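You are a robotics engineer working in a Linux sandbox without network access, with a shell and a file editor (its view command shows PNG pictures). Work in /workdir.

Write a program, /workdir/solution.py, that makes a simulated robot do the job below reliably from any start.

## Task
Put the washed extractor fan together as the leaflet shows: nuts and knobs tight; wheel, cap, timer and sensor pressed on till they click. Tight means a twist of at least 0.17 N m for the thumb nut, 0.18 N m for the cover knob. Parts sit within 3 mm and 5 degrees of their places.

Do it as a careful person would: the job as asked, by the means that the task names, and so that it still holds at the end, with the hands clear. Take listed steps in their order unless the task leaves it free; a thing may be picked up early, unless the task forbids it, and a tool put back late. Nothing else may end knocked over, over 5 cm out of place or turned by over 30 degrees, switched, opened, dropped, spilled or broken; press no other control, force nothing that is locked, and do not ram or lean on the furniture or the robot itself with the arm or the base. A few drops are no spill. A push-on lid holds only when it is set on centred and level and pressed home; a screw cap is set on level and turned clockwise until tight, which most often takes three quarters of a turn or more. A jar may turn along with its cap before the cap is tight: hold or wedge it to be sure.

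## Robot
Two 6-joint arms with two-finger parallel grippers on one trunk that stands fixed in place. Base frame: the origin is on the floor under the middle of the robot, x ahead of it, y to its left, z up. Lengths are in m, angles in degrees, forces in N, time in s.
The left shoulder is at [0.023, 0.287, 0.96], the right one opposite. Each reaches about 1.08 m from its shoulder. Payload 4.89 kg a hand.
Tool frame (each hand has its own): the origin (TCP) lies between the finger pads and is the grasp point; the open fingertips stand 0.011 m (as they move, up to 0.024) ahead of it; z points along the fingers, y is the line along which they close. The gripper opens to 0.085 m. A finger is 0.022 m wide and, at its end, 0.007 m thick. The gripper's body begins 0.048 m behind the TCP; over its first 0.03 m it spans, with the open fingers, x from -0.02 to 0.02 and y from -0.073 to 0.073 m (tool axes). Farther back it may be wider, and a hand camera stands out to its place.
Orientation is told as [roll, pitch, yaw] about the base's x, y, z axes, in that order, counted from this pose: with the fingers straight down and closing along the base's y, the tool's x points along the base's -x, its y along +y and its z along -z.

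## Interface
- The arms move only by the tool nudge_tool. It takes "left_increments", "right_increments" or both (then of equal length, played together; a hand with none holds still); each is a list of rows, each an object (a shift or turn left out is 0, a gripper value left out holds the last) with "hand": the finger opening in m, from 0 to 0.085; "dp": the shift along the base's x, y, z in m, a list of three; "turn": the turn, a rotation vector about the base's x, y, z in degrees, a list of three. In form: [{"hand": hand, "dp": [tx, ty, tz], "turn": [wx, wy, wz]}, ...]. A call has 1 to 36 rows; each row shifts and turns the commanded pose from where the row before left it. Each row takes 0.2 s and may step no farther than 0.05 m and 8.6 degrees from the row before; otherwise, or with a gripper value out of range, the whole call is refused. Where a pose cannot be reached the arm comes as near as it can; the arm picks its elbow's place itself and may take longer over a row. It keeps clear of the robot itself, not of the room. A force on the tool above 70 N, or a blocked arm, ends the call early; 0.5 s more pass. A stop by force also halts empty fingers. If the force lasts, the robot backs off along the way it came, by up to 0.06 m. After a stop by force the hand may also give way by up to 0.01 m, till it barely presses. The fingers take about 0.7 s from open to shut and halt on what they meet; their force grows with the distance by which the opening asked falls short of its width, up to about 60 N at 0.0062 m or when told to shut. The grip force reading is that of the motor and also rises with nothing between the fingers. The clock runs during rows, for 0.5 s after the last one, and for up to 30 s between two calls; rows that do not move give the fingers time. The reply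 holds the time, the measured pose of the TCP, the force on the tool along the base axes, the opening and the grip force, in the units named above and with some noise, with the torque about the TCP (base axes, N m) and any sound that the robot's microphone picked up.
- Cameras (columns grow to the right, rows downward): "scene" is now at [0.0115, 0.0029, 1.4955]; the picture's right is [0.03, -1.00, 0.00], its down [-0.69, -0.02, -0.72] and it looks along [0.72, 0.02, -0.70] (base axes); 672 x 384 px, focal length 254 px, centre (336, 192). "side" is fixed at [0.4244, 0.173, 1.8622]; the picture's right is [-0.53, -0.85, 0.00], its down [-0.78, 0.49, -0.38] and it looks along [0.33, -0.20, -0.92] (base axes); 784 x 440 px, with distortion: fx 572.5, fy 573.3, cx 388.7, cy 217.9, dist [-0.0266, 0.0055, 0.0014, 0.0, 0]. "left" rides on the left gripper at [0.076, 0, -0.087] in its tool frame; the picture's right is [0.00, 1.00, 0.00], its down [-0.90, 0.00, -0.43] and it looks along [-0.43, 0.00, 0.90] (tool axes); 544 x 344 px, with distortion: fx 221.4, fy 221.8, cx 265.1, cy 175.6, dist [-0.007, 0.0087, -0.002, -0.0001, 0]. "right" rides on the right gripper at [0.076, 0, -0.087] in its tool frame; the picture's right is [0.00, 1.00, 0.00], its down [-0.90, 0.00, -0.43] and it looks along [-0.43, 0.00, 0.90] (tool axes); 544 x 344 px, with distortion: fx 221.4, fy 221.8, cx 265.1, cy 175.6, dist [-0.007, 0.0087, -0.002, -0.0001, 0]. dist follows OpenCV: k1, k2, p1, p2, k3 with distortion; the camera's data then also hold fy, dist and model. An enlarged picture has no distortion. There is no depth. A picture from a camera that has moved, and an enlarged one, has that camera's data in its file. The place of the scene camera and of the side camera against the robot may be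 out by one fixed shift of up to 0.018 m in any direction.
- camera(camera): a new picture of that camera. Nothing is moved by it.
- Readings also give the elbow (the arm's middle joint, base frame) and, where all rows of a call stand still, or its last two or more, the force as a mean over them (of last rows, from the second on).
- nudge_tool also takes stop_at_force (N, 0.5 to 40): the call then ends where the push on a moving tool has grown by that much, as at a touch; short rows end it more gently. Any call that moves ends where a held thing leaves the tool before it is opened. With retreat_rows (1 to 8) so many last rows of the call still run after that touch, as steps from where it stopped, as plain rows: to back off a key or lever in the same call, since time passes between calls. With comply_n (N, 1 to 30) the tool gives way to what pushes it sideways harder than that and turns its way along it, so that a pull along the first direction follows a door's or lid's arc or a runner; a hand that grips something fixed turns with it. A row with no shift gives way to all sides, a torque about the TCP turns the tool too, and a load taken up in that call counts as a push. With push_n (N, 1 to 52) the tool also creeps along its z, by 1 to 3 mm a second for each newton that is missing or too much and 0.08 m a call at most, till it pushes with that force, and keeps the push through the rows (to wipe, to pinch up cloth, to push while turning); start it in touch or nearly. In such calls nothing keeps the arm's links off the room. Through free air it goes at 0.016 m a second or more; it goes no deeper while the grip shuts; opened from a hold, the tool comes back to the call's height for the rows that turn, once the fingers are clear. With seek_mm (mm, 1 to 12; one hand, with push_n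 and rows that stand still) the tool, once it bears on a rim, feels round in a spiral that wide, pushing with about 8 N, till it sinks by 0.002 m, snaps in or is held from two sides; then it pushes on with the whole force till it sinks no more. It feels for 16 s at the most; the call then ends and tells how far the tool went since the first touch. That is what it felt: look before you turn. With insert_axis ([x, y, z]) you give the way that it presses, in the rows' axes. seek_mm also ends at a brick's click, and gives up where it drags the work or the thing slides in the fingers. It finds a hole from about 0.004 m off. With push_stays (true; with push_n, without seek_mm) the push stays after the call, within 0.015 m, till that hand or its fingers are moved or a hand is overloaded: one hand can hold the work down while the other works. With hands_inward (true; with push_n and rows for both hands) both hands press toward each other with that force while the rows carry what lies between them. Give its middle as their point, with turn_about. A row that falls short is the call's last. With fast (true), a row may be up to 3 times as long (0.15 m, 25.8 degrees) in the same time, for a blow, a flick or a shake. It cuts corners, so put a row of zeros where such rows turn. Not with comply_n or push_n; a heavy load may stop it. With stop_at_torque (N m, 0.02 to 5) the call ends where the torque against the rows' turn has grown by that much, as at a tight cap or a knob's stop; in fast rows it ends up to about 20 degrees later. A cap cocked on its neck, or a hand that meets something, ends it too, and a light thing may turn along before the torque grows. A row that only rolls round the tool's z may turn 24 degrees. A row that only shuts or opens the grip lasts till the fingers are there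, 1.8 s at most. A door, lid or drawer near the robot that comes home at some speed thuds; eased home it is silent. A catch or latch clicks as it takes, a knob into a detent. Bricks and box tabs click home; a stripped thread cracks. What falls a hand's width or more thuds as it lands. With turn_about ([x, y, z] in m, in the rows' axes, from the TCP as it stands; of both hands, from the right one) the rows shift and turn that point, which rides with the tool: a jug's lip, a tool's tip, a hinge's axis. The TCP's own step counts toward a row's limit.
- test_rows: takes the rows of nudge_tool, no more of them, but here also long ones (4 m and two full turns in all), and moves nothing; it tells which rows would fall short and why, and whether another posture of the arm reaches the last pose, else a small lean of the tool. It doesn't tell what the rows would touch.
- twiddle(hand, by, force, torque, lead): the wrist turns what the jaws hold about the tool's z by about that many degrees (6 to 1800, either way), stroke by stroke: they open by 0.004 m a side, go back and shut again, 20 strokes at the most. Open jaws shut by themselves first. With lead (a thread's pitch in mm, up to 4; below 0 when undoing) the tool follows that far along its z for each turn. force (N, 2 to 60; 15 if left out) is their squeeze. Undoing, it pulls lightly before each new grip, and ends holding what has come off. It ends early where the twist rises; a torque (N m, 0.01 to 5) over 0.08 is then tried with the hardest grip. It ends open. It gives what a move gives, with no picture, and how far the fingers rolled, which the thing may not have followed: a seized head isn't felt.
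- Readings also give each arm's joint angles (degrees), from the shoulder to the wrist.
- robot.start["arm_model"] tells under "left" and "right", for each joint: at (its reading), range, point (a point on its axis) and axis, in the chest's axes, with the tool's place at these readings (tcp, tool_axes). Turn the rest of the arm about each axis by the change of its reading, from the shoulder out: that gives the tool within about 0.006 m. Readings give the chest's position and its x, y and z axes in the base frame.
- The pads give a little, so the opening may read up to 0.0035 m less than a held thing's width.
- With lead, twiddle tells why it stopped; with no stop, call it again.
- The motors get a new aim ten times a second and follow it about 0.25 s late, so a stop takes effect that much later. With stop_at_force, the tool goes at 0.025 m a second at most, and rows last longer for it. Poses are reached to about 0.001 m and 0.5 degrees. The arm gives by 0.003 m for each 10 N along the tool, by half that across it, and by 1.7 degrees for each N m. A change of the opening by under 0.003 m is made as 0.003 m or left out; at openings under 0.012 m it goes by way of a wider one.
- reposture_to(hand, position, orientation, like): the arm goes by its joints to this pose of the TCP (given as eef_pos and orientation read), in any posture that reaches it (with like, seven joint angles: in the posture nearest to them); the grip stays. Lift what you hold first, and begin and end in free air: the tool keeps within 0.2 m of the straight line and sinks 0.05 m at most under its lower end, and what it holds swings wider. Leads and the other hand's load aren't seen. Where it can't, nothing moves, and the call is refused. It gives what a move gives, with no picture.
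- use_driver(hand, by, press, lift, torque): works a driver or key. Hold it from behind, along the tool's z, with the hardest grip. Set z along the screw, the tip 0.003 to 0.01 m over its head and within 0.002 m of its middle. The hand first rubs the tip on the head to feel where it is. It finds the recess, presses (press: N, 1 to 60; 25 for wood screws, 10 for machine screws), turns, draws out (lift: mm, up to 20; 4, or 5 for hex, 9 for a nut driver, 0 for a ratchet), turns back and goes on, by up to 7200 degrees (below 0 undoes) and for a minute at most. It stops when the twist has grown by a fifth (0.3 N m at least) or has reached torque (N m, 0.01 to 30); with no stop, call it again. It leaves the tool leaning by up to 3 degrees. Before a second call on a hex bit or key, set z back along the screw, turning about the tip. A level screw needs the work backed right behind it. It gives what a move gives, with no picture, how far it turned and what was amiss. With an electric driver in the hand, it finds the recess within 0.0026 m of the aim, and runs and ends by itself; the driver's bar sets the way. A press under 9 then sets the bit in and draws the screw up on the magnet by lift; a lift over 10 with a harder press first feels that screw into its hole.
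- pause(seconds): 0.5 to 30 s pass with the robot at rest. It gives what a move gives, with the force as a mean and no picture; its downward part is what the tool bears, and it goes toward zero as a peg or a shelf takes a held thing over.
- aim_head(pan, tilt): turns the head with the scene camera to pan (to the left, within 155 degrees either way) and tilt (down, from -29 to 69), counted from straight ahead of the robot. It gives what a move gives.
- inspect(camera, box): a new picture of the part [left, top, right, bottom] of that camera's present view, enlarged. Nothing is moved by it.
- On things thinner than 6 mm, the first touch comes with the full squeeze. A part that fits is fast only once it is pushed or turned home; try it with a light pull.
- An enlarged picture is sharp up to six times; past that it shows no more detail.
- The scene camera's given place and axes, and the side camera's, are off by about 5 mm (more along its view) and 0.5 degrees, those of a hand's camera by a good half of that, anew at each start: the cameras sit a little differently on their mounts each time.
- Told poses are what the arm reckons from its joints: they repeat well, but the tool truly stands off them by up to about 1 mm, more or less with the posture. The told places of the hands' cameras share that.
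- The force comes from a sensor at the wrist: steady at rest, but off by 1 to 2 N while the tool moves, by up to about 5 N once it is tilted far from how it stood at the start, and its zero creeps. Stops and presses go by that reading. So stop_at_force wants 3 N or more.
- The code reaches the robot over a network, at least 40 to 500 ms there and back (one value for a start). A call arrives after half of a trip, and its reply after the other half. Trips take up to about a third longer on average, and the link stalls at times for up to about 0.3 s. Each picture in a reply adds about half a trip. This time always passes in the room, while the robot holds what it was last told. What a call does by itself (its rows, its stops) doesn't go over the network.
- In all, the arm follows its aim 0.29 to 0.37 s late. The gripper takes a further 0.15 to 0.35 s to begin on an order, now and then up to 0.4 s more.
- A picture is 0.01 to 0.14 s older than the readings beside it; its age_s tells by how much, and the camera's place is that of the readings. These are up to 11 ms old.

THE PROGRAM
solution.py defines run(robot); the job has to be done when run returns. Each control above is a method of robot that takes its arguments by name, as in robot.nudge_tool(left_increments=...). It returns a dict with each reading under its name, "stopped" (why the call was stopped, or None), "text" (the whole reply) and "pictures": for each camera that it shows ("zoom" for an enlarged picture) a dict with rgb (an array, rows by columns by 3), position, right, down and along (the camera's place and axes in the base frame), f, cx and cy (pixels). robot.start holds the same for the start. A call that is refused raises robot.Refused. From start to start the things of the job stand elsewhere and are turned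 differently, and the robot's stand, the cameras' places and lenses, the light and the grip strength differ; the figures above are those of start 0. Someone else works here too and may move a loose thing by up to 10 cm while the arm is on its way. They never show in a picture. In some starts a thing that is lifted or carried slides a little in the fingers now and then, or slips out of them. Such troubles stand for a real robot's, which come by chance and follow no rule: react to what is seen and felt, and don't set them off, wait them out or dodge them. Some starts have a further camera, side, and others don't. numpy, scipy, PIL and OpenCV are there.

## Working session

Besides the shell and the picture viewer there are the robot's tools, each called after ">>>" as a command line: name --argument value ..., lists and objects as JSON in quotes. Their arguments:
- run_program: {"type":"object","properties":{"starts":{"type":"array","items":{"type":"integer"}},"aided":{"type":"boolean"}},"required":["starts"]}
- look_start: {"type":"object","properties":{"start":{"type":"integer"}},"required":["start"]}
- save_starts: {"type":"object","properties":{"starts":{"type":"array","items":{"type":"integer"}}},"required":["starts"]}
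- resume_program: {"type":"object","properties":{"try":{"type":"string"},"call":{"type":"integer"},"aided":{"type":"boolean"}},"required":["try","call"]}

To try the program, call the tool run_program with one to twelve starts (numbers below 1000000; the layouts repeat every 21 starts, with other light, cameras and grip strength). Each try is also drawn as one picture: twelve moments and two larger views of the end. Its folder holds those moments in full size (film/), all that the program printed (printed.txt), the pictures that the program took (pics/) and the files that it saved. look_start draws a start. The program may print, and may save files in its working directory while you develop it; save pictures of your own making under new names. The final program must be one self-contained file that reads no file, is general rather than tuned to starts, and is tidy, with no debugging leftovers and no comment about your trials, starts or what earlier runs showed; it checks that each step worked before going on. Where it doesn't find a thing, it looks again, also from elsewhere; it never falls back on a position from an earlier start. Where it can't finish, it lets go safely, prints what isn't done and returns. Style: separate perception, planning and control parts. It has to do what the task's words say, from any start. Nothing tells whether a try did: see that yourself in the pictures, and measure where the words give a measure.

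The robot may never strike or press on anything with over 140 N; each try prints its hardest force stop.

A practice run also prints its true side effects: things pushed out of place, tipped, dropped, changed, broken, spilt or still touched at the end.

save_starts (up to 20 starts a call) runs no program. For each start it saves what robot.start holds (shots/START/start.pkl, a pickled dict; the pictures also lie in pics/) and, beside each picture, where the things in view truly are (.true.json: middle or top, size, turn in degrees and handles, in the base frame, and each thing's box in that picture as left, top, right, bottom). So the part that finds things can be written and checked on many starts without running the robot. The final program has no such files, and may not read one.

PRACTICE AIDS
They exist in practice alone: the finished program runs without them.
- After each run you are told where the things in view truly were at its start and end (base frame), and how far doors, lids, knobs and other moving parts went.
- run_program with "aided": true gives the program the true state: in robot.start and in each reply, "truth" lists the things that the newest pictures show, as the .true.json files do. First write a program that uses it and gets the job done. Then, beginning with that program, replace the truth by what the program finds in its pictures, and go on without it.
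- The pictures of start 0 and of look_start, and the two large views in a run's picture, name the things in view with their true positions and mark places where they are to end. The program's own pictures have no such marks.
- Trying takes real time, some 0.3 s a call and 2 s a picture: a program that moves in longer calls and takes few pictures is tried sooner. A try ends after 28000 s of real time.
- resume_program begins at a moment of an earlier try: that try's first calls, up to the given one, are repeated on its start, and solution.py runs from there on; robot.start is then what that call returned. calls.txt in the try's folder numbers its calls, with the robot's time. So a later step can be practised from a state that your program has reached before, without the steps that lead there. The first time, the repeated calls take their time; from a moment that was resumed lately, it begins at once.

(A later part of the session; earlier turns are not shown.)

```bash
cd /workdir/dev; cat src/60_arm.py src/65_hands.py src/80_job.py
```

```text
# ======================================================================================
# Control: one arm
# ======================================================================================

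MOST_ROWS, ROW_SHIFT, ROW_TURN = 36, 0.049, 8.5
STILL = {"dp": [0, 0, 0]}


class Arm:
    """Moves one arm and keeps its latest readings; load is the thing that it holds."""

    def __init__(self, robot, side):
        self.robot, self.side, self.reply = robot, side, robot.start
        chest = pose(robot.start["chest position"], np.array(robot.start["chest axes"]).T)
        self.linkage = Linkage(robot.start["arm_model"][side], chest)
        self.outward = np.sign(self.linkage.base[1])
        self.eye = Eye(robot, self)
        self.load, self.heard_click = None, False

    def reading(self, name):
        return np.array(self.reply[f"{self.side}_{name}"], float)

    @property
    def tool(self):
        rotation = Rotation.from_euler("xyz", self.reading("orientation"), degrees=True).as_matrix()
        return pose(self.reading("eef_pos") + self.eye.bias, rotation @ TOOL_DOWN)

    @property
    def gap(self):
        return float(self.reading("finger_gap"))

    def play(self, rows, **options):
        """Run rows, in as many calls as it takes; tells whether something stopped them."""
        for first in range(0, len(rows), MOST_ROWS):
            increments = {f"{self.side}_increments": rows[first:first + MOST_ROWS]}
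            try:
                self.reply = self.robot.nudge_tool(**increments, **options)
            except self.robot.Refused as refusal:
                raise Setback(f"a move was refused: {refusal}") from refusal
            self.heard_click |= bool(re.search(r"heard:.*(snap|click)", self.reply["text"]))
            notes = [re.sub(r" \((left|right) hand\)|; the commanded.*|the force on the tool changed by as much as was asked", "", l)[:260] for l in self.reply["text"].split("\n") if not l.startswith(("left_", "right_", "chest", "head ", "clock", "left joints", "right joints"))]
            trace(3 - bool(notes or options), self.side, self.reply["clock"], len(rows), options or '', self.tool[:3, 3], self.reading("orientation"), 'F', self.reading("force"), 'T', self.reading("wrist_torque")[2], 'gap', self.gap / MM, *notes)
            if self.load and "left the tool" in (self.reply["stopped"] or ""):
                raise Setback(f"something slipped from the {self.side} hand")
            if self.reply["stopped"]:
                return True
        return False

    @staticmethod
    def rows(poses):
        """The rows that lead through some poses, none of them longer than a row may be."""
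        rows = []
        for a, b in zip(poses, poses[1:]):
            shift, rotation = b[:3, 3] - a[:3, 3], turn_vector(b[:3, :3] @ a[:3, :3].T)
            count = math.ceil(max(np.linalg.norm(shift) / ROW_SHIFT, np.linalg.norm(rotation) / ROW_TURN, 1))
            rows += [{"dp": (shift / count).tolist(), "turn": (rotation / count).tolist()}] * count
        return rows

    def rows_to(self, target, step):
        return self.rows(self.linkage.between(self.tool, target, step, TURN_STEP))

    def miss(self, target):
        """The distance and the angle by which the tool is off a pose."""
        off = inverse(target) @ self.tool
        return np.linalg.norm(off[:3, 3]), np.linalg.norm(turn_vector(off[:3, :3]))

    def follow(self, poses, gap=None, gap_at=0):
        """Go through free air along poses that begin with the present one, changing the gap at one of them."""
        change = [{"hand": gap}, STILL, STILL] if gap is not None and abs(gap - self.gap) > 0.0015 else []
        stopped = self.play(self.rows(poses[:gap_at + 1]) + change + self.rows(poses[gap_at:]) + [STILL])
        distance, angle = self.miss(poses[-1])
        if stopped or distance > 0.006 or angle > 4:
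            raise Setback(f"the {self.side} arm fell short ({self.reply['stopped'] or 'out of reach'})")

    def glide(self, target, step=0.02):
        self.follow(self.linkage.between(self.tool, target, step, TURN_STEP))

    def settle(self, target, within=0.3 * MM):
        """Get to a pose close by as exactly as the joints allow."""
        for _ in range(5):
            distance, angle = self.miss(target)
            if math.hypot(*(self.tool - target)[:2, 3]) < within and distance < 0.001 and angle < 0.4:
                return
            self.glide(target, step=0.01)

    def feel(self, target, force, step=0.002):
        """Go slowly to a pose; tells whether the tool touched something on the way."""
        return self.play(self.rows_to(target, step) + [STILL], stop_at_force=force)

    def back_off(self):
        """Rise till the arm, which gives under a push, is free again."""
        self.play([{"dp": [0, 0, 0.015]}] * 2 + [STILL])

    def set_gap(self, gap):
        self.play([{"hand": float(np.clip(gap, 0, WIDEST_GAP))}, STILL, STILL])


# ======================================================================================
# Control: moving and looking among the things
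# ======================================================================================

PARKING = (0.42, 0.58, 1.1)
SURVEY_HEIGHT = 1.06
# x, y (toward the arm's own side), yaw and pitch of the tool
SURVEYS = (((0.66, 0.42, 0, 0), (0.84, 0.40, 0, 0), (0.78, 0.10, 0, -30), (0.80, 0.10, 0, 0), (0.66, 0.08, 0, 0)),
           ((0.70, 0.60, -60, 0), (0.86, 0.25, 90, 0), (0.80, 0.05, 150, 0), (0.64, 0.20, -90, 0)))
LOOKING_RANGE = 0.9
FALL_LEVELS = np.arange(0.005, 0.15, 0.01)
BARE_SPOT = np.array([-60, 65, 0]) * MM


class Hands:
    """Both arms; one is at work while the other waits aside."""

    def __init__(self, robot, world):
        self.world = world
        self.arms = [Arm(robot, side) for side in ("left", "right")]
        self.working = None

    def planner(self, subject=None):
        return Planner(self.world, self.arms, subject)

    def fly(self, arm, target, gap=None):
        """Go to a pose by a safe way; the fingers change their gap once they are above things."""
        poses, risen = self.planner().flight(arm, target, [arm.gap] + ([] if gap is None else [gap]))
        arm.follow(poses, gap, risen)

    def park(self, arm):
        self.fly(arm, arm.linkage.facing(np.multiply(PARKING, (1, arm.outward, 1))))

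    def travel(self, arm, target, gap=None):
        if self.working not in (None, arm):
            self.park(self.working)
        self.working = arm
        self.fly(arm, target, gap)

    def carry(self, arm, thing, target):
        arm.follow(self.planner(thing).carry(arm, arm.linkage.leaned(target, 0.003)))

    def survey(self, stations):
        """Look the table over with both hands."""
        pictures = []
        for arm in self.arms:
            for x, y, yaw, pitch in stations:
                station = pose((x, y * arm.outward, SURVEY_HEIGHT), tool_rotation(yaw * arm.outward, pitch))
                self.travel(arm, arm.linkage.leaned(station), gap=0)
                pictures.append(arm.eye.wide())
        self.world.update(pictures)
        return pictures

    def search(self, things):
        """Survey the table, from more and more places, till these things are found."""
        for stations in SURVEYS:
            if any(thing.lost for thing in things):
                self.survey(stations)

    def calibrate(self, arm):
        """Learn a camera's mount and its hand's bias from views of the plate and a touch on it."""
        plate, eye, pictures = self.world.plate, arm.eye, []
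        for height, roll in ((0.29, 0), (0.17, 130), (0.17, 0), (0.17, -130)):
            self.travel(arm, arm.linkage.leaned(arm.linkage.facing(plate.pose[:3, 3] + UP * height, roll)), gap=0)
            pictures.append(eye.zoom(plate.corners, 0.01))
        self.world.calibrate(eye, pictures, (10, 7, 4, 2.5, 1.5, 1))
        spot = apply(plate.pose, BARE_SPOT) + UP * tip_reach(0)
        bearing = arm.linkage.posture(pose(spot, TOOL_DOWN)).bearing
        for rolls in (range(-160, 0, 10), range(0, 161, 10)):
            _, tool = self.planner().upright_tool(spot + UP * 0.01, 0, bearing - np.array(rolls), [arm])
            self.travel(arm, tool)
            pictures.append(eye.wide())
        if not arm.feel(shifted(tool, -UP * 0.02), 4):
            raise Setback("the base plate was not felt")
        eye.bias[2] += spot[2] - arm.tool[2, 3]
        self.world.calibrate(eye, pictures, (2.5, 1.5, 1, 0.7, 0.5))
        trace(1, 'mount', (inverse(CAMERA_MOUNT) @ eye.mount)[:3, 3] / MM, turn_vector((inverse(CAMERA_MOUNT) @ eye.mount)[:3, :3]), 'bias', eye.bias / MM, 'plate', plate.pose[:3, 3], heading(plate.pose[:3, 0]))

    def views(self, spot, height, gap):
        """Go over a spot with the hand that is nearer, and turn that hand three ways; gives its eye each time."""
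        arm = min(self.arms, key=lambda arm: np.linalg.norm(arm.linkage.base - spot) - 0.1 * (arm is self.working))
        position = self.planner().lookout(spot, height)
        away = (position - arm.linkage.base) * (1, 1, 0)
        position -= away * max(1 - LOOKING_RANGE / np.linalg.norm(away), 0)
        for roll in (-120, 0, 120):
            self.travel(arm, arm.linkage.leaned(arm.linkage.facing(position, roll)), gap)
            yield arm.eye

    def look_round(self, spot):
        pictures = [eye.wide() for eye in self.views(np.r_[spot[:2], self.world.floor], 0.24, 0)]
        self.world.update(pictures)
        return pictures

    def examine(self, thing, spot, hunch=None):
        """See from close by, and from three sides, whether and how a thing lies near a spot."""
        margin = thing.kind.shape.radius + 0.015
        pictures = [eye.zoom(spot[None], margin) for eye in self.views(spot, margin + 0.07, 0.06)]
        return self.world.examine(thing, pictures, spot, thing.pose if hunch is None else hunch)

    def spotted(self, thing, pictures):
        """Whether some wide pictures have shown a lost thing, or lead to it."""
        if thing.lost:
            spots = self.world.suspects(thing, pictures, TABLE_MIDDLE, TABLE_SPAN, self.world.floor + FALL_LEVELS)
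            return any(self.examine(thing, spot) for spot in spots[:2])
        return True

    def find_again(self, thing, home):
        """Look for a lost thing round the place where it was, at its home if that is near, and all over the table."""
        if thing.pose is not None:
            if self.spotted(thing, self.look_round(thing.middle)):
                return
            spot = apply(home, thing.kind.shape.middle)
            if thing.fallen and np.linalg.norm((spot - thing.middle)[:2]) < 0.12 and self.examine(thing, spot, home):
                return
        if not any(self.spotted(thing, self.survey(stations)) for stations in SURVEYS):
            raise Setback(f"the {thing.kind.name} is nowhere to be seen")

    def look_at_loose(self, arm, thing, yaw, gap):
        """From above a loose thing, bring its pose and those of its neighbours up to date."""
        seen_at = thing.middle
        top = np.r_[seen_at[:2], max(thing.corners[:, 2].max(), self.world.floor + 0.05)]
        self.travel(arm, arm.linkage.leaned(pose(self.planner().lookout(top, 0.08), tool_rotation(yaw))), gap)
        self.world.update([arm.eye.wide()])
        if thing.lost or np.linalg.norm(thing.middle - seen_at) > 0.025:
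            raise Setback(f"the {thing.kind.name} is not where it was")
        self.world.measure(thing, arm.eye.zoom(thing.corners, 0.008), best_view=True)

    def look_at_seated(self, arm, thing):
        """A picture of a thing on the plate, from where a hand is, in which the plate lines up."""
        picture = arm.eye.zoom(thing.corners, 0.02)
        self.world.align(picture, thing)
        return picture


# ======================================================================================
# The job
# ======================================================================================

ATTEMPTS = 14


def choose(world, seat):
    """The loose part for a seat that lies nearest to it."""
    loose = [thing for thing in world.things if thing.kind is seat.kind and not thing.fixed]
    place = world.seat_poses(seat)[0, :3, 3]
    return min(loose, key=lambda thing: np.inf if thing.pose is None else np.linalg.norm(thing.middle - place))


def measure_base(hands, seat):
    """Measure the part that another is to sit on."""
    base = hands.world.base_of(seat)
    arm, tool = hands.planner().upright_tool(base.pose[:3, 3] + UP * 0.14, 0.05, range(0, 360, 15), [hands.working])
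    hands.travel(arm, tool, 0.05)
    hands.world.measure(base, hands.look_at_seated(arm, base))


def bring(hands, thing, seat):
    """Get a part into its seat, by way of the table where it has to be turned or handed on."""
    for _ in range(8):
        if thing.lost:
            hands.find_again(thing, hands.world.seat_poses(seat)[0])
        if hands.world.pose_in_seat(thing, seat) is not None:
            thing.pose, thing.fixed = hands.world.pose_in_seat(thing, seat), True
            return
        plan = take(hands, thing, seat)
        if plan is None:
            drag(hands, thing)
        elif plan.seats:
            return insert(hands, plan.arm, thing, seat, plan.goal)
        else:
            set_down(hands, plan.arm, thing, plan.goal)
    raise Setback(f"the {thing.kind.name} does not get to its seat")


def fit_part(hands, thing, seat):
    """Do one of the leaflet's steps, or what is left of it."""
    if not thing.fixed:
        bring(hands, thing, seat)
    if seat.press_gap is not None and not thing.clicked:
        press(hands, thing, seat)
    if seat.torque is not None:
        screw(hands, thing, seat)
    check_home(hands, thing, seat)


def free_hand(hands):
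    """Get the hand at work empty and open again after a setback."""
    arm = hands.working
    if arm is None:
        return
    thing = arm.load
    if thing and arm.gap > 0.002:
        put_aside(hands, arm, thing)
    elif thing:
        thing.pose, thing.held, arm.load = arm.tool @ thing.held, None, None
        thing.pose = shifted(thing.pose, UP * (hands.world.floor - thing.floor))
        thing.lost = thing.fallen = True
    elif arm.reading("gripper_force") > 5 and arm.gap > 0.003:
        arm.set_gap(open_gap(arm.gap))


def persist(hands, step):
    """Try a step till it works; the last setback is passed on."""
    for attempt in range(ATTEMPTS):
        try:
            if attempt:
                free_hand(hands)
            return step()
        except Setback as setback:
            if attempt == ATTEMPTS - 1:
                raise
            print(f"Trying again: {setback}")


def get_ready(hands):
    """Find the things, and calibrate both hands on the base plate."""
    for arm in hands.arms:
        hands.park(arm)
    hands.search(hands.world.things)
    if hands.world.plate.lost:
        raise Setback("the base plate is nowhere to be seen")
    for arm in reversed(hands.arms):
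        hands.calibrate(arm)


def withdraw(hands):
    """Leave the hands empty and clear of the work."""
    try:
        persist(hands, lambda: free_hand(hands))
        persist(hands, lambda: hands.working and hands.park(hands.working))
    except Setback as setback:
        print(f"The hands are not clear: {setback}")


def run(robot):
    hands = Hands(robot, World())
    steps = list(LEAFLET_STEPS[:STEPS])
    try:
        persist(hands, partial(get_ready, hands))
        while steps:
            seat = steps[0]
            if seat.kind is WHEEL:
                persist(hands, partial(measure_base, hands, seat))
            persist(hands, partial(fit_part, hands, choose(hands.world, seat), seat))
            steps.pop(0)
    except Setback as setback:
        print(f"Giving up: {setback}. Not fitted: {', '.join(seat.kind.name for seat in steps)}.")
    withdraw(hands)
```

```bash
cd /workdir/dev; cat src/70_skills.py src/50_reach.py
```

```text
# ======================================================================================
# Control: skills
# ======================================================================================

PRESS_FORCES = (18, 26, 34, 43, 52)
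THREAD_PITCH = 1 * MM
ROLL_STEP = 24
HOME_MM, CLICKED_MM = 2, 1
DRAG_FORCE = 4
DOWNWARD = [0, 0, -1]


def holds(arm, width):
    return -0.0045 < arm.gap - width < 0.002


def take(hands, thing, seat):
    """Pick a loose thing up in a way that suits its next move, and give the plan of that move;
    None if it cannot be picked up as it lies."""
    world = hands.world
    for attempt in range(5):
        plan = hands.planner(thing).transfer(world.seat_poses(seat))
        if plan is None and attempt:
            return None
        if plan is None:
            if not hands.examine(thing, thing.middle):
                raise Setback(f"the {thing.kind.name} is not where it was")
            continue
        arm, grasp, gap = plan.arm, thing.pose @ plan.grasp, plan.gap
        trace(0, 'plan', thing.kind.name, arm.side, 'cost', plan.cost, 'gap', gap / MM, 'grasp', arm.linkage.tilt_and_yaw(grasp), 'to', plan.goal[:3, 3], arm.linkage.tilt_and_yaw(plan.goal @ plan.grasp), plan.seats)
        if not attempt:
            hands.look_at_loose(arm, thing, arm.linkage.tilt_and_yaw(grasp)[3], gap)
            continue
        lowest = apply(grasp, gripper_shape(round(gap / MM)).corners)[:, 2].min()
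        above = UP * (thing.corners[:, 2].max() + 0.01 - lowest)
        hands.travel(arm, arm.linkage.leaned(shifted(grasp, above), 0.003), gap)
        world.measure(thing, arm.eye.zoom(thing.corners, 0.008))
        if np.linalg.norm((thing.pose @ plan.grasp - grasp)[:3, 3]) < 2.5 * MM and \
                angle_between((thing.pose @ plan.grasp)[:3, 1], grasp[:3, 1]) < 8:
            grab(arm, thing, thing.pose @ plan.grasp, above, plan.width)
            return plan
    raise Setback(f"the {thing.kind.name} does not hold still")


def grab(arm, thing, grasp, above, width):
    arm.settle(arm.linkage.leaned(shifted(grasp, above), 0.003), within=0.8 * MM)
    if arm.feel(grasp, 5, step=0.004):
        raise Setback(f"the fingers met something on their way to the {thing.kind.name}")
    arm.set_gap(0)
    if not holds(arm, width):
        raise Setback(f"the fingers did not close on the {thing.kind.name}")
    closed_on = inverse(arm.tool) @ grasp
    arm.load, thing.held = thing, pose(closed_on[:3, 3] * (1, 0, 1)) @ inverse(grasp) @ thing.pose


def drag(hands, thing):
    """Draw a thing out of a tight spot with the fingertips pressed lightly on it."""
    arm, tool, shift = hands.planner(thing).drag()
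    trace(0, 'drag', thing.kind.name, arm.side, thing.middle, arm.linkage.tilt_and_yaw(tool), shift)
    hands.travel(arm, arm.linkage.leaned(shifted(tool, UP * 0.01), 0.003), 0)
    arm.settle(arm.linkage.leaned(shifted(tool, UP * 0.005), 0.003), within=0.8 * MM)
    thing.lost = thing.fallen = True
    if arm.feel(shifted(tool, -UP * 0.004), 3):
        arm.play(arm.rows_to(shifted(arm.tool, shift), 0.004), push_n=DRAG_FORCE, insert_axis=DOWNWARD)
        thing.pose = shifted(thing.pose, shift)
    arm.back_off()


def let_go(arm, thing, where):
    thing.pose, thing.held, arm.load = where, None, None
    arm.set_gap(open_gap(arm.gap + MM))


def tool_for(thing, goal, height):
    """The pose of the tool with a held thing so many mm above a goal."""
    return shifted(goal, UP * height * MM) @ inverse(thing.held)


def height_over(arm, thing, goal):
    return ((arm.tool @ thing.held)[2, 3] - goal[2, 3]) / MM


def lower_onto_table(hands, arm, thing, goal, start):
    """From so many mm up, lower a held thing till it or nearly the fingers touch, and let go."""
    end = max(hover(tool_for(thing, goal, 0), open_gap(arm.gap), hands.world.floor) / MM, -8)
    arm.glide(tool_for(thing, goal, max(start, end)))
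    arm.feel(tool_for(thing, goal, end), 3.5, step=0.0015)
    thing.lost = thing.fallen = thing.fallen or abs(height_over(arm, thing, goal)) > 3
    let_go(arm, thing, goal)


def set_down(hands, arm, thing, goal):
    hands.carry(arm, thing, tool_for(thing, goal, 22))
    hands.world.measure_held(thing, arm.eye.zoom(apply(arm.tool @ thing.held, thing.kind.shape.corners), 0.008))
    lower_onto_table(hands, arm, thing, goal, 8)


def put_aside(hands, arm, thing):
    """Put a thing on the table when it is not known how it sits in the fingers."""
    goal = hands.planner(thing).way_down(arm)
    hands.carry(arm, thing, tool_for(thing, goal, 50))
    thing.fallen = True
    lower_onto_table(hands, arm, thing, goal, 50)


def push_till_click(arm, thing):
    """Push straight down on a part, harder step by step, till it clicks; then ease off."""
    for force in PRESS_FORCES:
        if arm.heard_click or arm.play([STILL] * 3, push_n=force, insert_axis=DOWNWARD):
            break
    arm.play([STILL] * 5, push_n=3, insert_axis=DOWNWARD)
    thing.clicked = arm.heard_click


def insert(hands, arm, thing, seat, goal):
    """Slip a held part into its seat, as far as it goes lightly, and let go of it. A part with a
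    long snap is pushed home first, while the pads cushion the jolt."""
    world = hands.world
    hands.carry(arm, thing, tool_for(thing, goal, seat.entry + 10))
    arm.heard_click = False
    for _ in range(3):
        picture = arm.eye.zoom(np.vstack([apply(at, thing.kind.shape.corners) for at in (goal, arm.tool @ thing.held)]), 0.012)
        world.measure_held(thing, picture)
        world.align(picture, thing)
        arm.settle(tool_for(thing, goal, seat.entry + 3))
        arm.feel(tool_for(thing, goal, -3), 6)
        trace(0, 'inserted to', height_over(arm, thing, goal), 'off', ((arm.tool @ thing.held) - goal)[:2, 3] / MM)
        if height_over(arm, thing, goal) > seat.slip:
            arm.play([STILL] * 2, push_n=10, seek_mm=4, insert_axis=DOWNWARD)
            trace(0, 'sought to', height_over(arm, thing, goal), 'off', ((arm.tool @ thing.held) - goal)[:2, 3] / MM)
        if height_over(arm, thing, goal) <= seat.slip:
            if seat.long_snap:
                push_till_click(arm, thing)
            let_go(arm, thing, shifted(goal, UP * max(height_over(arm, thing, goal), 0) * MM))
            thing.fixed = True
            return
        arm.glide(arm.linkage.leaned(tool_for(thing, goal, seat.entry + 10), 0.003), step=0.01)
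    raise Setback(f"the {thing.kind.name} does not go into its seat")


def height_in_seat(hands, arm, thing, seat, most):
    """How many mm a part stands above its seat, as a hand sees it from where it is; or as it shows
    from all round, if it seems to lean or to stand higher than at most."""
    world, start, gap = hands.world, arm.tool, arm.gap
    home = world.seat_poses(seat)[0, 2, 3]
    if not world.measure_seated(thing, seat, hands.look_at_seated(arm, thing)) or thing.pose[2, 3] - home > most * MM:
        if not hands.examine(thing, thing.middle) or world.pose_in_seat(thing, seat) is None:
            thing.fixed, thing.clicked, thing.fallen = False, False, True
            raise Setback(f"the {thing.kind.name} does not stand in its seat")
        thing.pose = world.pose_in_seat(thing, seat)
        hands.travel(arm, start, gap)
    return (thing.pose[2, 3] - home) / MM


def check_home(hands, thing, seat):
    """Make sure that a part is right down in its seat."""
    arm = hands.working
    spot = np.r_[thing.pose[:2, 3], thing.corners[:, 2].max() + 0.055]
    hands.travel(arm, arm.linkage.leaned(pose(spot, arm.tool[:3, :3])), max(arm.gap, 0.03))
    height = height_in_seat(hands, arm, thing, seat, HOME_MM)
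    trace(0, 'DONE', thing.kind.name, height, hands.working.reply["clock"])
    if height > HOME_MM:
        thing.clicked = False
        raise Setback(f"the {thing.kind.name} stands {height:.1f} mm above its seat")
    thing.pose = shifted(thing.pose, -UP * height * MM)


def press(hands, thing, seat):
    """Press a part with the fingertips till it clicks, or shows that it has clicked before."""
    gap, home = seat.press_gap * MM, hands.world.seat_poses(seat)[0]
    top = home[:3, 3] + UP * (thing.kind.shape.corners[:, 2].max() + tip_reach(gap))
    yaws = heading(thing.pose[:3, 0]) + (np.array(CROSSWISE) if thing.kind.period else np.arange(0, 360, 15))
    arm, tool = hands.planner(thing).upright_tool(top, gap, yaws)
    hands.travel(arm, arm.linkage.leaned(shifted(tool, UP * (seat.slip + 8) * MM), 0.003), gap)
    arm.settle(shifted(tool, UP * (seat.slip + 3) * MM), within=0.6 * MM)
    arm.heard_click = False
    if arm.feel(shifted(tool, -UP * 0.005), 4):
        push_till_click(arm, thing)
    felt = (arm.tool - tool)[2, 3] / MM
    trace(0, 'pressed to', felt, thing.clicked)
    arm.back_off()
    if not thing.clicked:
        hands.travel(arm, arm.linkage.leaned(shifted(tool, UP * 0.035), 0.003), 0.03)
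        height = height_in_seat(hands, arm, thing, seat, seat.slip)
        if max(height, felt) > CLICKED_MM:
            raise Setback(f"the {thing.kind.name} does not click and stands {height:.1f} mm above its seat")


def twist_rows(angle, step):
    """Rows that turn the tool clockwise, seen from above, and follow the thread down."""
    count = math.ceil(abs(angle) / step)
    return [{"turn": [0, 0, -angle / count], "dp": [0, 0, -THREAD_PITCH * angle / count / 360]}] * count


def run_down(arm, width, stroke, turns):
    """Spin a nut down in light strokes; tells whether it came to bear."""
    cycle = ([{"hand": width - 0.0017}] + [STILL] * 2 + twist_rows(stroke, ROLL_STEP) + [STILL]
             + [{"hand": width + 0.008}] + [STILL] * 2 + twist_rows(-stroke, ROLL_STEP) + [STILL])
    per_call = max(MOST_ROWS // len(cycle), 1)
    for _ in range(math.ceil(turns * 360 / stroke / per_call)):
        if arm.play(cycle * per_call, stop_at_torque=0.12):
            return True
    return False


def tighten(arm, torque, room):
    """Turn a nut with the hardest grip, by so many degrees at most; gives the greatest twist felt."""
    arm.set_gap(0)
    rest, greatest = arm.reading("wrist_torque")[2], 0.0
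    for _ in range(int(room / 4)):
        arm.play(twist_rows(4, 4) + [STILL] * 2)
        twist = arm.reading("wrist_torque")[2] - rest
        greatest = max(greatest, twist)
        if twist > torque or twist < greatest - 0.15:
            break
    return greatest


def screw(hands, thing, seat):
    """Run a nut or knob down its thread and tighten it well beyond the torque asked for."""
    hold, home = thing.kind.grips[0], hands.world.seat_poses(seat)[0]
    gap = hold.width + 0.008
    spot = home[:3, 3] + UP * (hold.lowest + 0.003 + tip_reach(hold.width))
    arm, first, last = hands.planner(thing).sweep(spot, gap)
    bearing = False
    for _ in range(6):
        hands.travel(arm, arm.linkage.leaned(pose(spot + UP * 0.035, tool_rotation(first - 15)), 0.003), gap)
        height = height_in_seat(hands, arm, thing, seat, seat.slip) * MM
        yaw = first - (first - heading(thing.pose[:3, :3] @ hold.across)) % 30
        tool = pose(spot, tool_rotation(yaw))
        arm.settle(arm.linkage.leaned(shifted(tool, UP * 0.02), 0.003))
        if arm.feel(tool, 5, step=0.004):
            raise Setback(f"the fingers met something on their way to the {thing.kind.name}")
        trace(0, 'screw', thing.kind.name, 'height', height / MM, 'yaw', yaw, 'to', last)
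        if bearing and height < 3.5 * MM:
            twist = tighten(arm, 2.5 * seat.torque, 48)
            arm.set_gap(gap)
            trace(0, 'twist', twist)
            if twist > 1.7 * seat.torque:
                thing.pose[2, 3] = home[2, 3]
                return
            bearing = twist > 0.1
        else:
            bearing = run_down(arm, hold.width, min((yaw - last) // 30 * 30, 300), max(height, 0) / THREAD_PITCH + 2)
            arm.set_gap(gap)
        arm.glide(arm.linkage.leaned(shifted(arm.tool, UP * 0.035), 0.003))
    raise Setback(f"the {thing.kind.name} does not get tight")


# ======================================================================================
# Planning: where an arm reaches
# ======================================================================================

ROLL_LIMIT = 165.0

Posture = namedtuple("Posture", "slack roll bearing wrist")
Posture.__doc__ = "Reach to spare, the last joint's turn, the arm's heading, and the middles of the wrist's housings."


class Linkage:
    """The kinematics of one arm with its elbow up; the methods take stacks of tool poses."""

    def __init__(self, model, chest):
        points, axes, tcp = apply(chest, model["point"]), np.array(model["axis"]), apply(chest, model["tcp"])
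        self.base = points[0]
        links = np.array([points[3] - points[1], points[4] - points[3]])
        self.span = np.linalg.norm(np.cross(links, axes[1]), axis=1).sum()
        self.offset = (points[5] - self.base) @ axes[1]
        self.wrist = abs((tcp - points[5]) @ axes[5])
        self.hand = abs((tcp - points[5]) @ axes[6])

    def posture(self, tools):
        ahead = tools[..., :3, 2]
        centre = tools[..., :3, 3] - self.hand * ahead
        away = centre - self.base
        distance = np.maximum(np.hypot(away[..., 0], away[..., 1]), abs(self.offset))
        bearing = np.arctan2(away[..., 1], away[..., 0]) - np.arcsin(self.offset / distance)
        left = np.stack([-np.sin(bearing), np.cos(bearing), np.zeros_like(bearing)], -1)
        outward = unit(np.cross(ahead, left))
        knuckle = centre - self.wrist * outward
        forearm_end = knuckle - self.offset * left
        roll = np.arctan2(*((tools[..., :3, axis] * outward).sum(-1) * sign for axis, sign in ((1, 1), (0, -1))))
        return Posture(self.span - np.linalg.norm(forearm_end - self.base, axis=-1), np.degrees(roll),
                       np.degrees(bearing), np.stack([centre, knuckle, forearm_end], -2))

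    def leaned(self, tools, slack=0.008):
        """The poses, with the tool pointed outward where it takes that to reach them."""
        tools = np.array(tools)
        for _ in range(8):
            posture = self.posture(tools)
            bearing, lean = np.radians(posture.bearing), np.clip(slack - posture.slack, 0, 0.05) / self.hand
            axis = np.stack([np.sin(bearing), -np.cos(bearing), np.zeros_like(bearing)], -1)
            tools[..., :3, :3] = Rotation.from_rotvec(axis * lean[..., None]).as_matrix() @ tools[..., :3, :3]
        return tools

    def slack_for(self, start, end):
        """How much reach to spare on the way between two poses."""
        return np.clip(self.posture(np.array([start, end])).slack.min(), 0.003, 0.008)

    def facing(self, position, roll=0.0):
        """The pose with the fingers straight down and the last joint at this angle."""
        return pose(position, tool_rotation(self.posture(pose(position, TOOL_DOWN)).bearing - roll))

    def tilt_and_yaw(self, tool):
        """A tool's rotation as a lean after a yaw, the yaw counted so that the last joint can follow it."""
        lean, posture = swing(-UP, tool[:3, 2]), self.posture(tool)
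        yaw, near = heading(-(lean.T @ tool[:3, 0])), posture.bearing - posture.roll
        return np.r_[turn_vector(lean), near + wrap(yaw - near)]

    def between(self, start, end, step, turn_step):
        """Poses from one to another, both included, no farther apart than these steps."""
        first, last = self.tilt_and_yaw(start), self.tilt_and_yaw(end)
        shift = end[:3, 3] - start[:3, 3]
        count = math.ceil(max(np.linalg.norm(shift) / step, np.linalg.norm(last - first) / turn_step, 1))
        parts = np.linspace(0, 1, count + 1)
        angles = first + parts[:, None] * (last - first)
        return np.array([pose(start[:3, 3] + part * shift, turn(now[:3]) @ tool_rotation(now[3]))
                         for part, now in zip(parts, angles)])
```

```bash
cd /workdir/dev; cat src/24_kinds.py src/52_relief.py; cat mc.py; cat dv.py
```

```text
# ======================================================================================
# The kinds of things on the table
# ======================================================================================

Grip = namedtuple("Grip", "width at across lowest cost")
Grip.__doc__ = "Pads this far apart meet round the point at, closing along across, no lower than lowest."


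@dataclass(eq=False)
class Kind:
    """period is the turn after which a thing looks the same (0 if round). lies lists its own
    directions that point down as it is laid out, sides those that do so when it is put on its side.
    shows is the part of its outline that has to be in sight against the table to find it.
    A reversible thing is the same either way up; mark is the radius of a pale disc on its top."""

    name: str
    shape: Shape
    paints: tuple
    period: float
    grips: list = field(default_factory=list)
    lies: tuple = ((0, 0, -1),)
    sides: tuple = ()
    shows: float = 0.7
    faces_robot: bool = False
    reversible: bool = False
    mark: float = None

    def resting(self, down, yaw, spot):
        """The pose of such a thing with its middle above a spot on a level surface."""
        rotation = rot_z(yaw) @ swing(down, -UP)
        position = spot - rotation @ self.shape.middle
        position[2] = spot[2] - (self.shape.corners @ rotation[2]).min()
        return pose(position, rotation)

    def yaws(self, down, step):
        if self.faces_robot:
            return np.arange(-40, 41, 5)
        period = self.period if abs(down[2]) == 1 else 360
        return np.arange(0, max(period, 1), step)

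    @property
    def symmetries(self):
        return [rot_z(angle) for angle in range(0, 360, self.period or 15)]

    @property
    def stances(self):
        """Its own directions that may point down when it is put on the table: upright first, on its head last."""
        return [-UP, *(symmetry @ side for symmetry in self.symmetries for side in self.sides), UP]

    @property
    def attitudes(self):
        """Rotations that sample all the ways in which it may lie after a fall."""
        around = self.period / 2 + np.arange(0, max(self.period, 1), 45)
        downs = [-UP, UP] + [rot_z(angle) @ rot_y(tilt) @ UP for angle in around for tilt in (45, 90, 135)]
        return [rot_z(yaw) @ swing(down, -UP) for down in downs for yaw in self.yaws(down, 30)]


def grip(width, height, across, lowest, cost=0.0):
    return Grip(width * MM, UP * height * MM, unit(across), lowest * MM, cost)


def grips_round(width, height, lowest, step=15, first=0, cost=0.0):
    return [grip(width, height, rot_z(angle)[:, 0], lowest, cost) for angle in range(first, 180, step)]


X, Y, Z = (1, 0, 0), (0, 1, 0), (0, 0, 1)
ON_A_FLAT = (math.cos(math.pi / 12), math.sin(math.pi / 12), 0)

PLATE = Kind("base plate", plate_shape(), ("grey", "dark", "brown"), 360)
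LEAFLET = Kind("leaflet", leaflet_shape(), ("grey", "dark", "blue", "red", "amber", "green", "brown"), 360,
               shows=0.03, faces_robot=True)
MOTOR = Kind("motor", motor_shape(), ("grey", "dark", "amber", "brown"), 180,
             grips_round(16, 43, 35) + grips_round(6, 70, 54, cost=2))
NUT = Kind("thumb nut", nut_shape(), ("amber",), 30,
           grips_round(24, 8.5, 2.5, 30, 15) + [grip(13, 6.5, Z, 0, cost=2)], sides=(ON_A_FLAT,))
WHEEL = Kind("wheel", wheel_shape(), ("blue",), 0, grips_round(22, 24, 14))
CAP = Kind("cap", cap_shape(), ("red",), 0, grips_round(18, 5, 1.5) + [grip(12, 6, Z, 0, cost=2)], sides=(X,))
SENSOR = Kind("sensor", sensor_shape(), ("amber",), 0,
              grips_round(18, 24, 17) + [grip(18, 10, Y, 17), grip(34, 17, Z, 0)],
              lies=(X, (0, 0, -1)), sides=(X,))
TIMER = Kind("timer", timer_shape(), ("green",), 180,
             [grip(26, 24, Y, 17), grip(36, 24, X, 17), grip(35, 17, Z, 0)],
             lies=(Y, (0, 0, -1)), sides=(Y, X), mark=6 * MM)
FILTER = Kind("filter", filter_shape(), ("grey", "dark"), 180,
              [grip(14, 40, X, 38), grip(60, 40, Y, 38), grip(50, 25, Z, 0, cost=2)],
              sides=(X, Y), reversible=True)
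COVER = Kind("cover", cover_shape(), ("grey", "dark"), 180, [grip(13, 110, Y, 102)])
KNOB = Kind("knob", knob_shape(), ("dark",), 30,
            grips_round(29.3, 12, 4, 30, 15) + [grip(20, 10, Z, 0, cost=2)], sides=(ON_A_FLAT,))

INVENTORY = (PLATE, COVER, LEAFLET, WHEEL, TIMER, CAP, NUT, NUT, SENSOR, FILTER, MOTOR, KNOB, KNOB)


@dataclass(eq=False)
class Thing:
    """One thing and what is known of it. A lost thing keeps the pose that it was last seen in,
    if any; a fallen one may lie in any way; held is its pose in the frame of the tool while a hand has it."""

    kind: Kind
    pose: np.ndarray = None
    lost: bool = True
    fixed: bool = False
    fallen: bool = False
    clicked: bool = False
    held: np.ndarray = None

    @property
    def middle(self):
        return apply(self.pose, self.kind.shape.middle)

    @property
    def corners(self):
        return apply(self.pose, self.kind.shape.corners)

    @property
    def floor(self):
        return self.corners[:, 2].min()


@dataclass
class Seat:
    """Where a part belongs on the plate or on another part (mm), and at which yaws. On its way down
    it meets its seat entry mm above that place, and slips on to slip mm above it at most. Then it
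    is pressed home by the fingertips, press_gap mm apart, or screwed down to a torque."""

    kind: Kind
    at: tuple
    height: float
    entry: float
    slip: float
    yaws: tuple = tuple(range(0, 360, 15))
    press_gap: float = None
    long_snap: bool = False
    torque: float = None
    on: Kind = PLATE

    def poses(self, base):
        return np.array([base @ pose(np.r_[self.at, self.height] * MM, rot_z(yaw)) for yaw in self.yaws])


CROSSWISE = (90, -90)
LEAFLET_STEPS = (
    Seat(MOTOR, MOTOR_SEAT, 0, 17, 1.5, CROSSWISE),
    *(Seat(NUT, stud, 32.5, 14.5, 9, torque=0.17) for stud in STUDS),
    Seat(WHEEL, (0, 0), 49, 39, 8, press_gap=13, on=MOTOR),
    Seat(CAP, (0, 0), 81, 7, 4, press_gap=0, on=MOTOR),
    Seat(SENSOR, SENSOR_SEAT, 0, 12.3, 5, press_gap=0),
    Seat(TIMER, TIMER_SEAT, 0, 13, 10, CROSSWISE, press_gap=17, long_snap=True),
    Seat(FILTER, FILTER_SEAT, 0, 15, 1.5, CROSSWISE),
    Seat(COVER, (0, 0), 0, 16.5, 1.5, CROSSWISE),
    *(Seat(KNOB, post, COVER_HEIGHT, 13, 9, torque=0.18) for post in POSTS))


# ======================================================================================
# Planning: room for the hand
# ======================================================================================

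LEAST_ROOM, AMPLE_ROOM = 2.5 * MM, 4.5 * MM
WRIST_RADIUS = 0.07


def surface_points(hulls, spacing):
    points = []
    for hull in hulls:
        for a, b, c in hull[ConvexHull(hull).simplices]:
            steps = np.linspace(0, 1, int(2 * max(np.linalg.norm([a - b, b - c, c - a], axis=1)) / spacing) + 2)
            u, v = (grid.reshape(-1, 1) for grid in np.meshgrid(steps, steps))
            points.append(a + u * (b - a) + (1 - u) * v * (c - a))
    points = np.vstack(points)
    return np.vstack(hulls + [points[np.unique(np.round(points / spacing), axis=0, return_index=True)[1]]])


@lru_cache(None)
def hand_points(gap_mm):
    """Points on the fingers, and on the bulkier parts up to the wrist, with the further room each wants."""
    hulls = gripper_shape(gap_mm).hulls
    fittings = [extruded(rectangle(36, 36) + (84, 0), -116, -78) * MM,
                extruded(rectangle(60, 36) + (45, 0), -130, -100) * MM,
                extruded(rectangle(26, 38) + (-42, 0), -126, -84) * MM,
                extruded(ring_points(39, 16), -200, -92) * MM]
    fingers, bulk = surface_points(hulls[1:5], 0.006), surface_points(hulls[:1] + hulls[5:] + fittings, 0.01)
    return np.vstack([fingers, bulk]), np.r_[np.zeros(len(fingers)), np.full(len(bulk), 1.5 * MM)]


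@lru_cache(None)
def outer_points(shape):
    return surface_points(shape.hulls, max(shape.radius / 6, 0.008))


def carried(tools, points):
    """Points of the tool's frame for each of a stack of its poses."""
    return points @ tools[:, :3, :3].transpose(0, 2, 1) + tools[:, None, :3, 3]


@lru_cache(256)
def height_patches(shape, pose_bytes):
    """For each solid of a shape the first cell and the heights of the patch that it stands over."""
    where = np.frombuffer(pose_bytes).reshape(4, 4)
    into, patches = inverse(where), []
    for (outer, inner), hull in zip(shape.solids, shape.hulls):
        cells = Relief.cells(apply(where, hull))
        first, last = cells.min(0), cells.max(0) + 1
        spots = np.mgrid[first[0]:last[0], first[1]:last[1]].reshape(2, -1).T * MM + Relief.CORNER
        starts, rays = apply(into, np.c_[spots, np.zeros(len(spots))]), into[None, :3, 2]
        bottom, top = ray_span(outer, starts, rays)
        hit = bottom < top
        if inner is not None:
            hole_bottom, hole_top = ray_span(inner, starts, rays)
            hit &= (hole_bottom > bottom) | (hole_top < top)
        patches.append((first, np.where(hit, top, 0).reshape(last - first).astype(np.float32)))
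    return patches


class Relief:
    """The height of whatever stands on each square millimetre of the table."""

    CORNER, SIZE = np.array([0.3, -0.9]), np.array([1100, 1800])

    def __init__(self, floor, things):
        self.heights = np.full(self.SIZE, floor, np.float32)
        self._widened = {}
        for thing in things:
            for (row, column), patch in height_patches(thing.kind.shape, thing.pose.tobytes()):
                part = self.heights[row:row + patch.shape[0], column:column + patch.shape[1]]
                np.maximum(part, patch, out=part)

    @classmethod
    def cells(cls, points):
        return np.clip(((points[..., :2] - cls.CORNER) / MM + 0.5).astype(int), 0, cls.SIZE - 1)

    def under(self, points, radius):
        """The greatest height within a radius of each point."""
        stride = 1 if radius < 0.01 else 4
        if radius not in self._widened:
            coarse = cv2.dilate(self.heights, np.ones((stride, stride)), anchor=(0, 0))[::stride, ::stride]
            self._widened[radius] = grown(coarse, round(radius / MM / stride))
        cells = self.cells(points) // stride
        return self._widened[radius][cells[..., 0], cells[..., 1]]

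    def room(self, points):
        """How far each point is clear of things, up to 6 mm; room above them counts double."""
        return np.max([np.minimum(radius, 2 * (points[..., 2] - self.under(points, radius)))
                       for radius in (0.001, 0.003, 0.004, 0.006)], 0)

    def wrist_above(self, posture):
        """How far the wrist is above things, for each posture."""
        return (posture.wrist[..., 2] - WRIST_RADIUS - self.under(posture.wrist, WRIST_RADIUS)).min(1)

    def hand_room(self, tools, posture, gap):
        points, extra = hand_points(round(gap / MM))
        batches = np.array_split(tools, len(tools) // 100 + 1)
        room = np.concatenate([(self.room(carried(batch, points)) - extra).min(1) for batch in batches])
        return np.minimum(room, self.wrist_above(posture))
from dv import *
import dv,collections; dv.TRACE=0
WORLDS=pickle.load(open('/workdir/dev/worlds.pkl','rb')); ARMS=[FArm(h) for h in('left','right')]
def world_at(k,step):
    W=World(); poses,W.table_corners=WORLDS[k]
    for t,p in zip(W.things,poses): t.pose,t.lost=p.copy(),False
    W.plate.fixed=True
    for seat in LEAFLET_STEPS[:step]:
        t=choose(W,seat); t.pose,t.fixed=W.seat_poses(seat)[0],True
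    return W,choose(W,LEAFLET_STEPS[step]),LEAFLET_STEPS[step]
def chain(W,th,seat):
    o=''
    for n in range(6):
        tr=Planner(W,ARMS,th).transfer(W.seat_poses(seat))
        if tr is None:
            t0=time.time()
            try: arm,tool,shift=Planner(W,ARMS,th).drag()
            except Setback as e: return o+' FAIL '+str(e)[:14]
            o+=f' DRAG {arm.side[0]}{angle_between(tool[:3,2],-UP):.0f} {shift[:2]} {time.time()-t0:.0f}s'; th.pose=shifted(th.pose,shift); continue
        a,b=th.pose@tr.grasp,tr.goal@tr.grasp
        o+=f' {tr.arm.side[0]}{angle_between(a[:3,2],-UP):.0f}/{angle_between(b[:3,2],-UP):.0f}:{tr.cost:.1f}'+('t' if tr.gap<tr.width+.008 else '')
        th.pose=tr.goal
        if tr.seats: return o
    return o+' FAIL loop'
def free(W,th,P,margin):
    pts=apply(P,outer_points(th.kind.shape)); R=Planner(W,ARMS,th).others
    return (R.under(pts,margin)<W.floor+MM).all() and W.on_table(pts,0.005).all()
def place(W,th,rng,mode,seat):
    R=Planner(W,ARMS,th).others; m=th.middle; home=W.seat_poses(seat)[0,:3,3]
    for _ in range(200):
        if mode=='move':
            a=rng.uniform(0,6.283); P=shifted(th.pose,rng.uniform(.05,.1)*np.array([np.cos(a),np.sin(a),0])); P=turned_about(P,P[:3,3],rot_z(rng.uniform(-90,90))); margin=0.004
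        else:
            c=m+rng.uniform()*(home-m)+rng.normal(size=3)*0.05; c[2]=W.floor; st=th.kind.stances
            down=st[0] if th.kind in (MOTOR,WHEEL,COVER) else st[[0,-1,rng.integers(1,len(st)-1)][rng.choice(3,p=[.3,.2,.5])]]
            P=th.kind.resting(down,rng.uniform(0,360),c); margin=0.001
        pts=apply(P,outer_points(th.kind.shape))
        if (R.under(pts,margin)<W.floor+MM).all() and W.on_table(pts,0.003).all(): return P
if __name__=='__main__':
    mode=sys.argv[1]; t0=time.time(); n=f=0
    for i in (range(int(sys.argv[2]),int(sys.argv[3])) if ',' not in sys.argv[2] else map(int,sys.argv[2].split(','))):
        rng=np.random.default_rng(i); k,step=(i//11,i%11) if mode=='base' else (i%20,rng.integers(11))
        W,th,seat=world_at(k,step)
        if mode!='base':
            P=place(W,th,rng,mode,seat)
            if P is None: continue
            th.pose=P
        m,dn=th.middle,-th.pose[2,2]; o=chain(W,th,seat); n+=1
        if 'FAIL' in o or 'DRAG' in o or len(sys.argv)>4: f+='FAIL' in o; dv._print(i,k,th.kind.name,m[:2],(m-W.plate.pose[:3,3])[:2],f'{dn:.0f}',o,flush=True)
    dv._print(mode,n,'fails',f,f'{time.time()-t0:.0f}s')
import pickle,glob,sys,time,os,json
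sys.path.insert(0,'/workdir/dev')
from mont import mont
_src=''.join(open(f).read() for f in sorted(glob.glob('/workdir/dev/src/*.py')) if '99_' not in f)
open('/tmp/all.py','w').write(_src)
exec(compile(_src,'/tmp/all.py','exec'))
np.set_printoptions(precision=3,suppress=True,linewidth=200)
def big(pic,scale): return cv2.resize(pic.rgb[:,:,::-1],None,fx=scale,fy=scale,interpolation=cv2.INTER_CUBIC)
def draw(im,pic,shape,T,screens=(),col=(0,255,255)):
    scale=im.shape[1]/pic.size[0]
    _,px,_,_=visible_wires(Sight(pic,shape,None,screens),T)
    for p in (px+0.5)*scale-0.5: cv2.circle(im,(int(p[0]*16),int(p[1]*16)),12,col,-1,cv2.LINE_AA,4)
    return im
def drawhulls(im,pic,shape,T,col=(0,255,255)):
    scale=im.shape[1]/pic.size[0]
    for h in shape.hulls:
        px=np.clip((pic.project(apply(T,h))+.5)*scale-.5,-9e3,9e3)
        cv2.polylines(im,[cv2.convexHull(px.astype(np.int32))],True,col,1,cv2.LINE_AA)
    return im
NAMES={'fan motor':'motor','thumb nut':'nut','shaft cap':'cap','filter cassette':'filter','humidity sensor':'sensor','blower wheel':'wheel','timer module':'timer','cover knob':'knob','fan cover':'cover','leaflet':'leaflet'}
def truepose(t):
    n=NAMES[t['name']]; c=np.array(t['centre']); h=t['size'][2]/2
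    if n=='timer' and t['tilt']>80: return pose(c,rot_z(t['yaw']+180)@rot_x(-90))@pose([0,0,-.017])
    if n=='sensor' and t['tilt']>80: return pose(c,rot_z(t['yaw'])@rot_y(90))@pose([0,0,-.017])
    return pose([c[0],c[1],0.74 if abs(c[2]-h-0.74)<0.0012 else c[2]-h],rot_z(t['yaw']+(90 if n=='leaflet' else 0)))
def survey_log(k): return pickle.load(open(f'/workdir/runs/014_start{k}/log.pkl','rb'))
def alltruth(L):
    return list({(t['name'],tuple(t['centre'])):t for e in L for t in e['truth']}.values())
KINDS={'motor':MOTOR,'nut':NUT,'cap':CAP,'filter':FILTER,'sensor':SENSOR,'wheel':WHEEL,'timer':TIMER,'knob':KNOB,'cover':COVER,'leaflet':LEAFLET}
class FakeEye:
    def __init__(s): s.mount=CAMERA_MOUNT; s.table=None; s.bias=np.zeros(3)
def mkpic(e,eye,gap=0.085):
    p=Picture(e['pic'],e['pos'],e.get('gap',gap),eye)
    if 'dist' in e['pic']:
        c=table_colour(p)
        if c is not None: eye.table=c
    return p
PCOL={'table':(0,90,0),'grey':(200,200,200),'dark':(60,60,60),'brown':(60,100,150),'amber':(0,200,255),'red':(0,0,255),'blue':(255,0,0),'green':(0,255,0)}
def paintim(M):
    im=np.zeros(M.covered.shape+(3,),np.uint8)
    for n,c in PCOL.items(): im[M.paints[n]]=c
    im[M.covered]=(120,0,120); return im
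def load(run): return pickle.load(open(glob.glob(f'/workdir/runs/{run}*/log.pkl' if 'start' not in run else f'/workdir/runs/{run}/log.pkl')[0],'rb'))
def state(e,table=None):
    W=World(); W.floor=e['floor']
    for t,(n,p,lost,fixed,fallen,held) in zip(W.things,e['things']): t.pose,t.lost,t.fixed,t.fallen,t.held=(None if p is None else p.copy()),lost,fixed,fallen,held
    eye=FakeEye(); eye.mount,eye.bias,eye.table=e['mount'],e['bias'].copy(),table
    W.table_corners=np.array([[.6,-.7],[.6,.7],[1.3,.7],[1.3,-.7]])
    return W,mkpic(e,eye)
class FArm:
    def __init__(s,h,tool=None):
        st=pickle.load(open(f'/workdir/shots/0/start.pkl','rb')); s.side=h; s.linkage=Linkage(st['arm_model'][h],pose(st['chest position'])); s.tool=tool
def overlay(e,scale=1,W=None):
    W0,p=state(e); W=W or W0; im=big(p,scale)
    for t in W.things:
        if not t.lost:
            T=t.pose if t.held is None else p.tool@t.held
            draw(im,p,t.kind.shape,inverse(p.camera)@T,W.screens(p,t,T))
    return im
```

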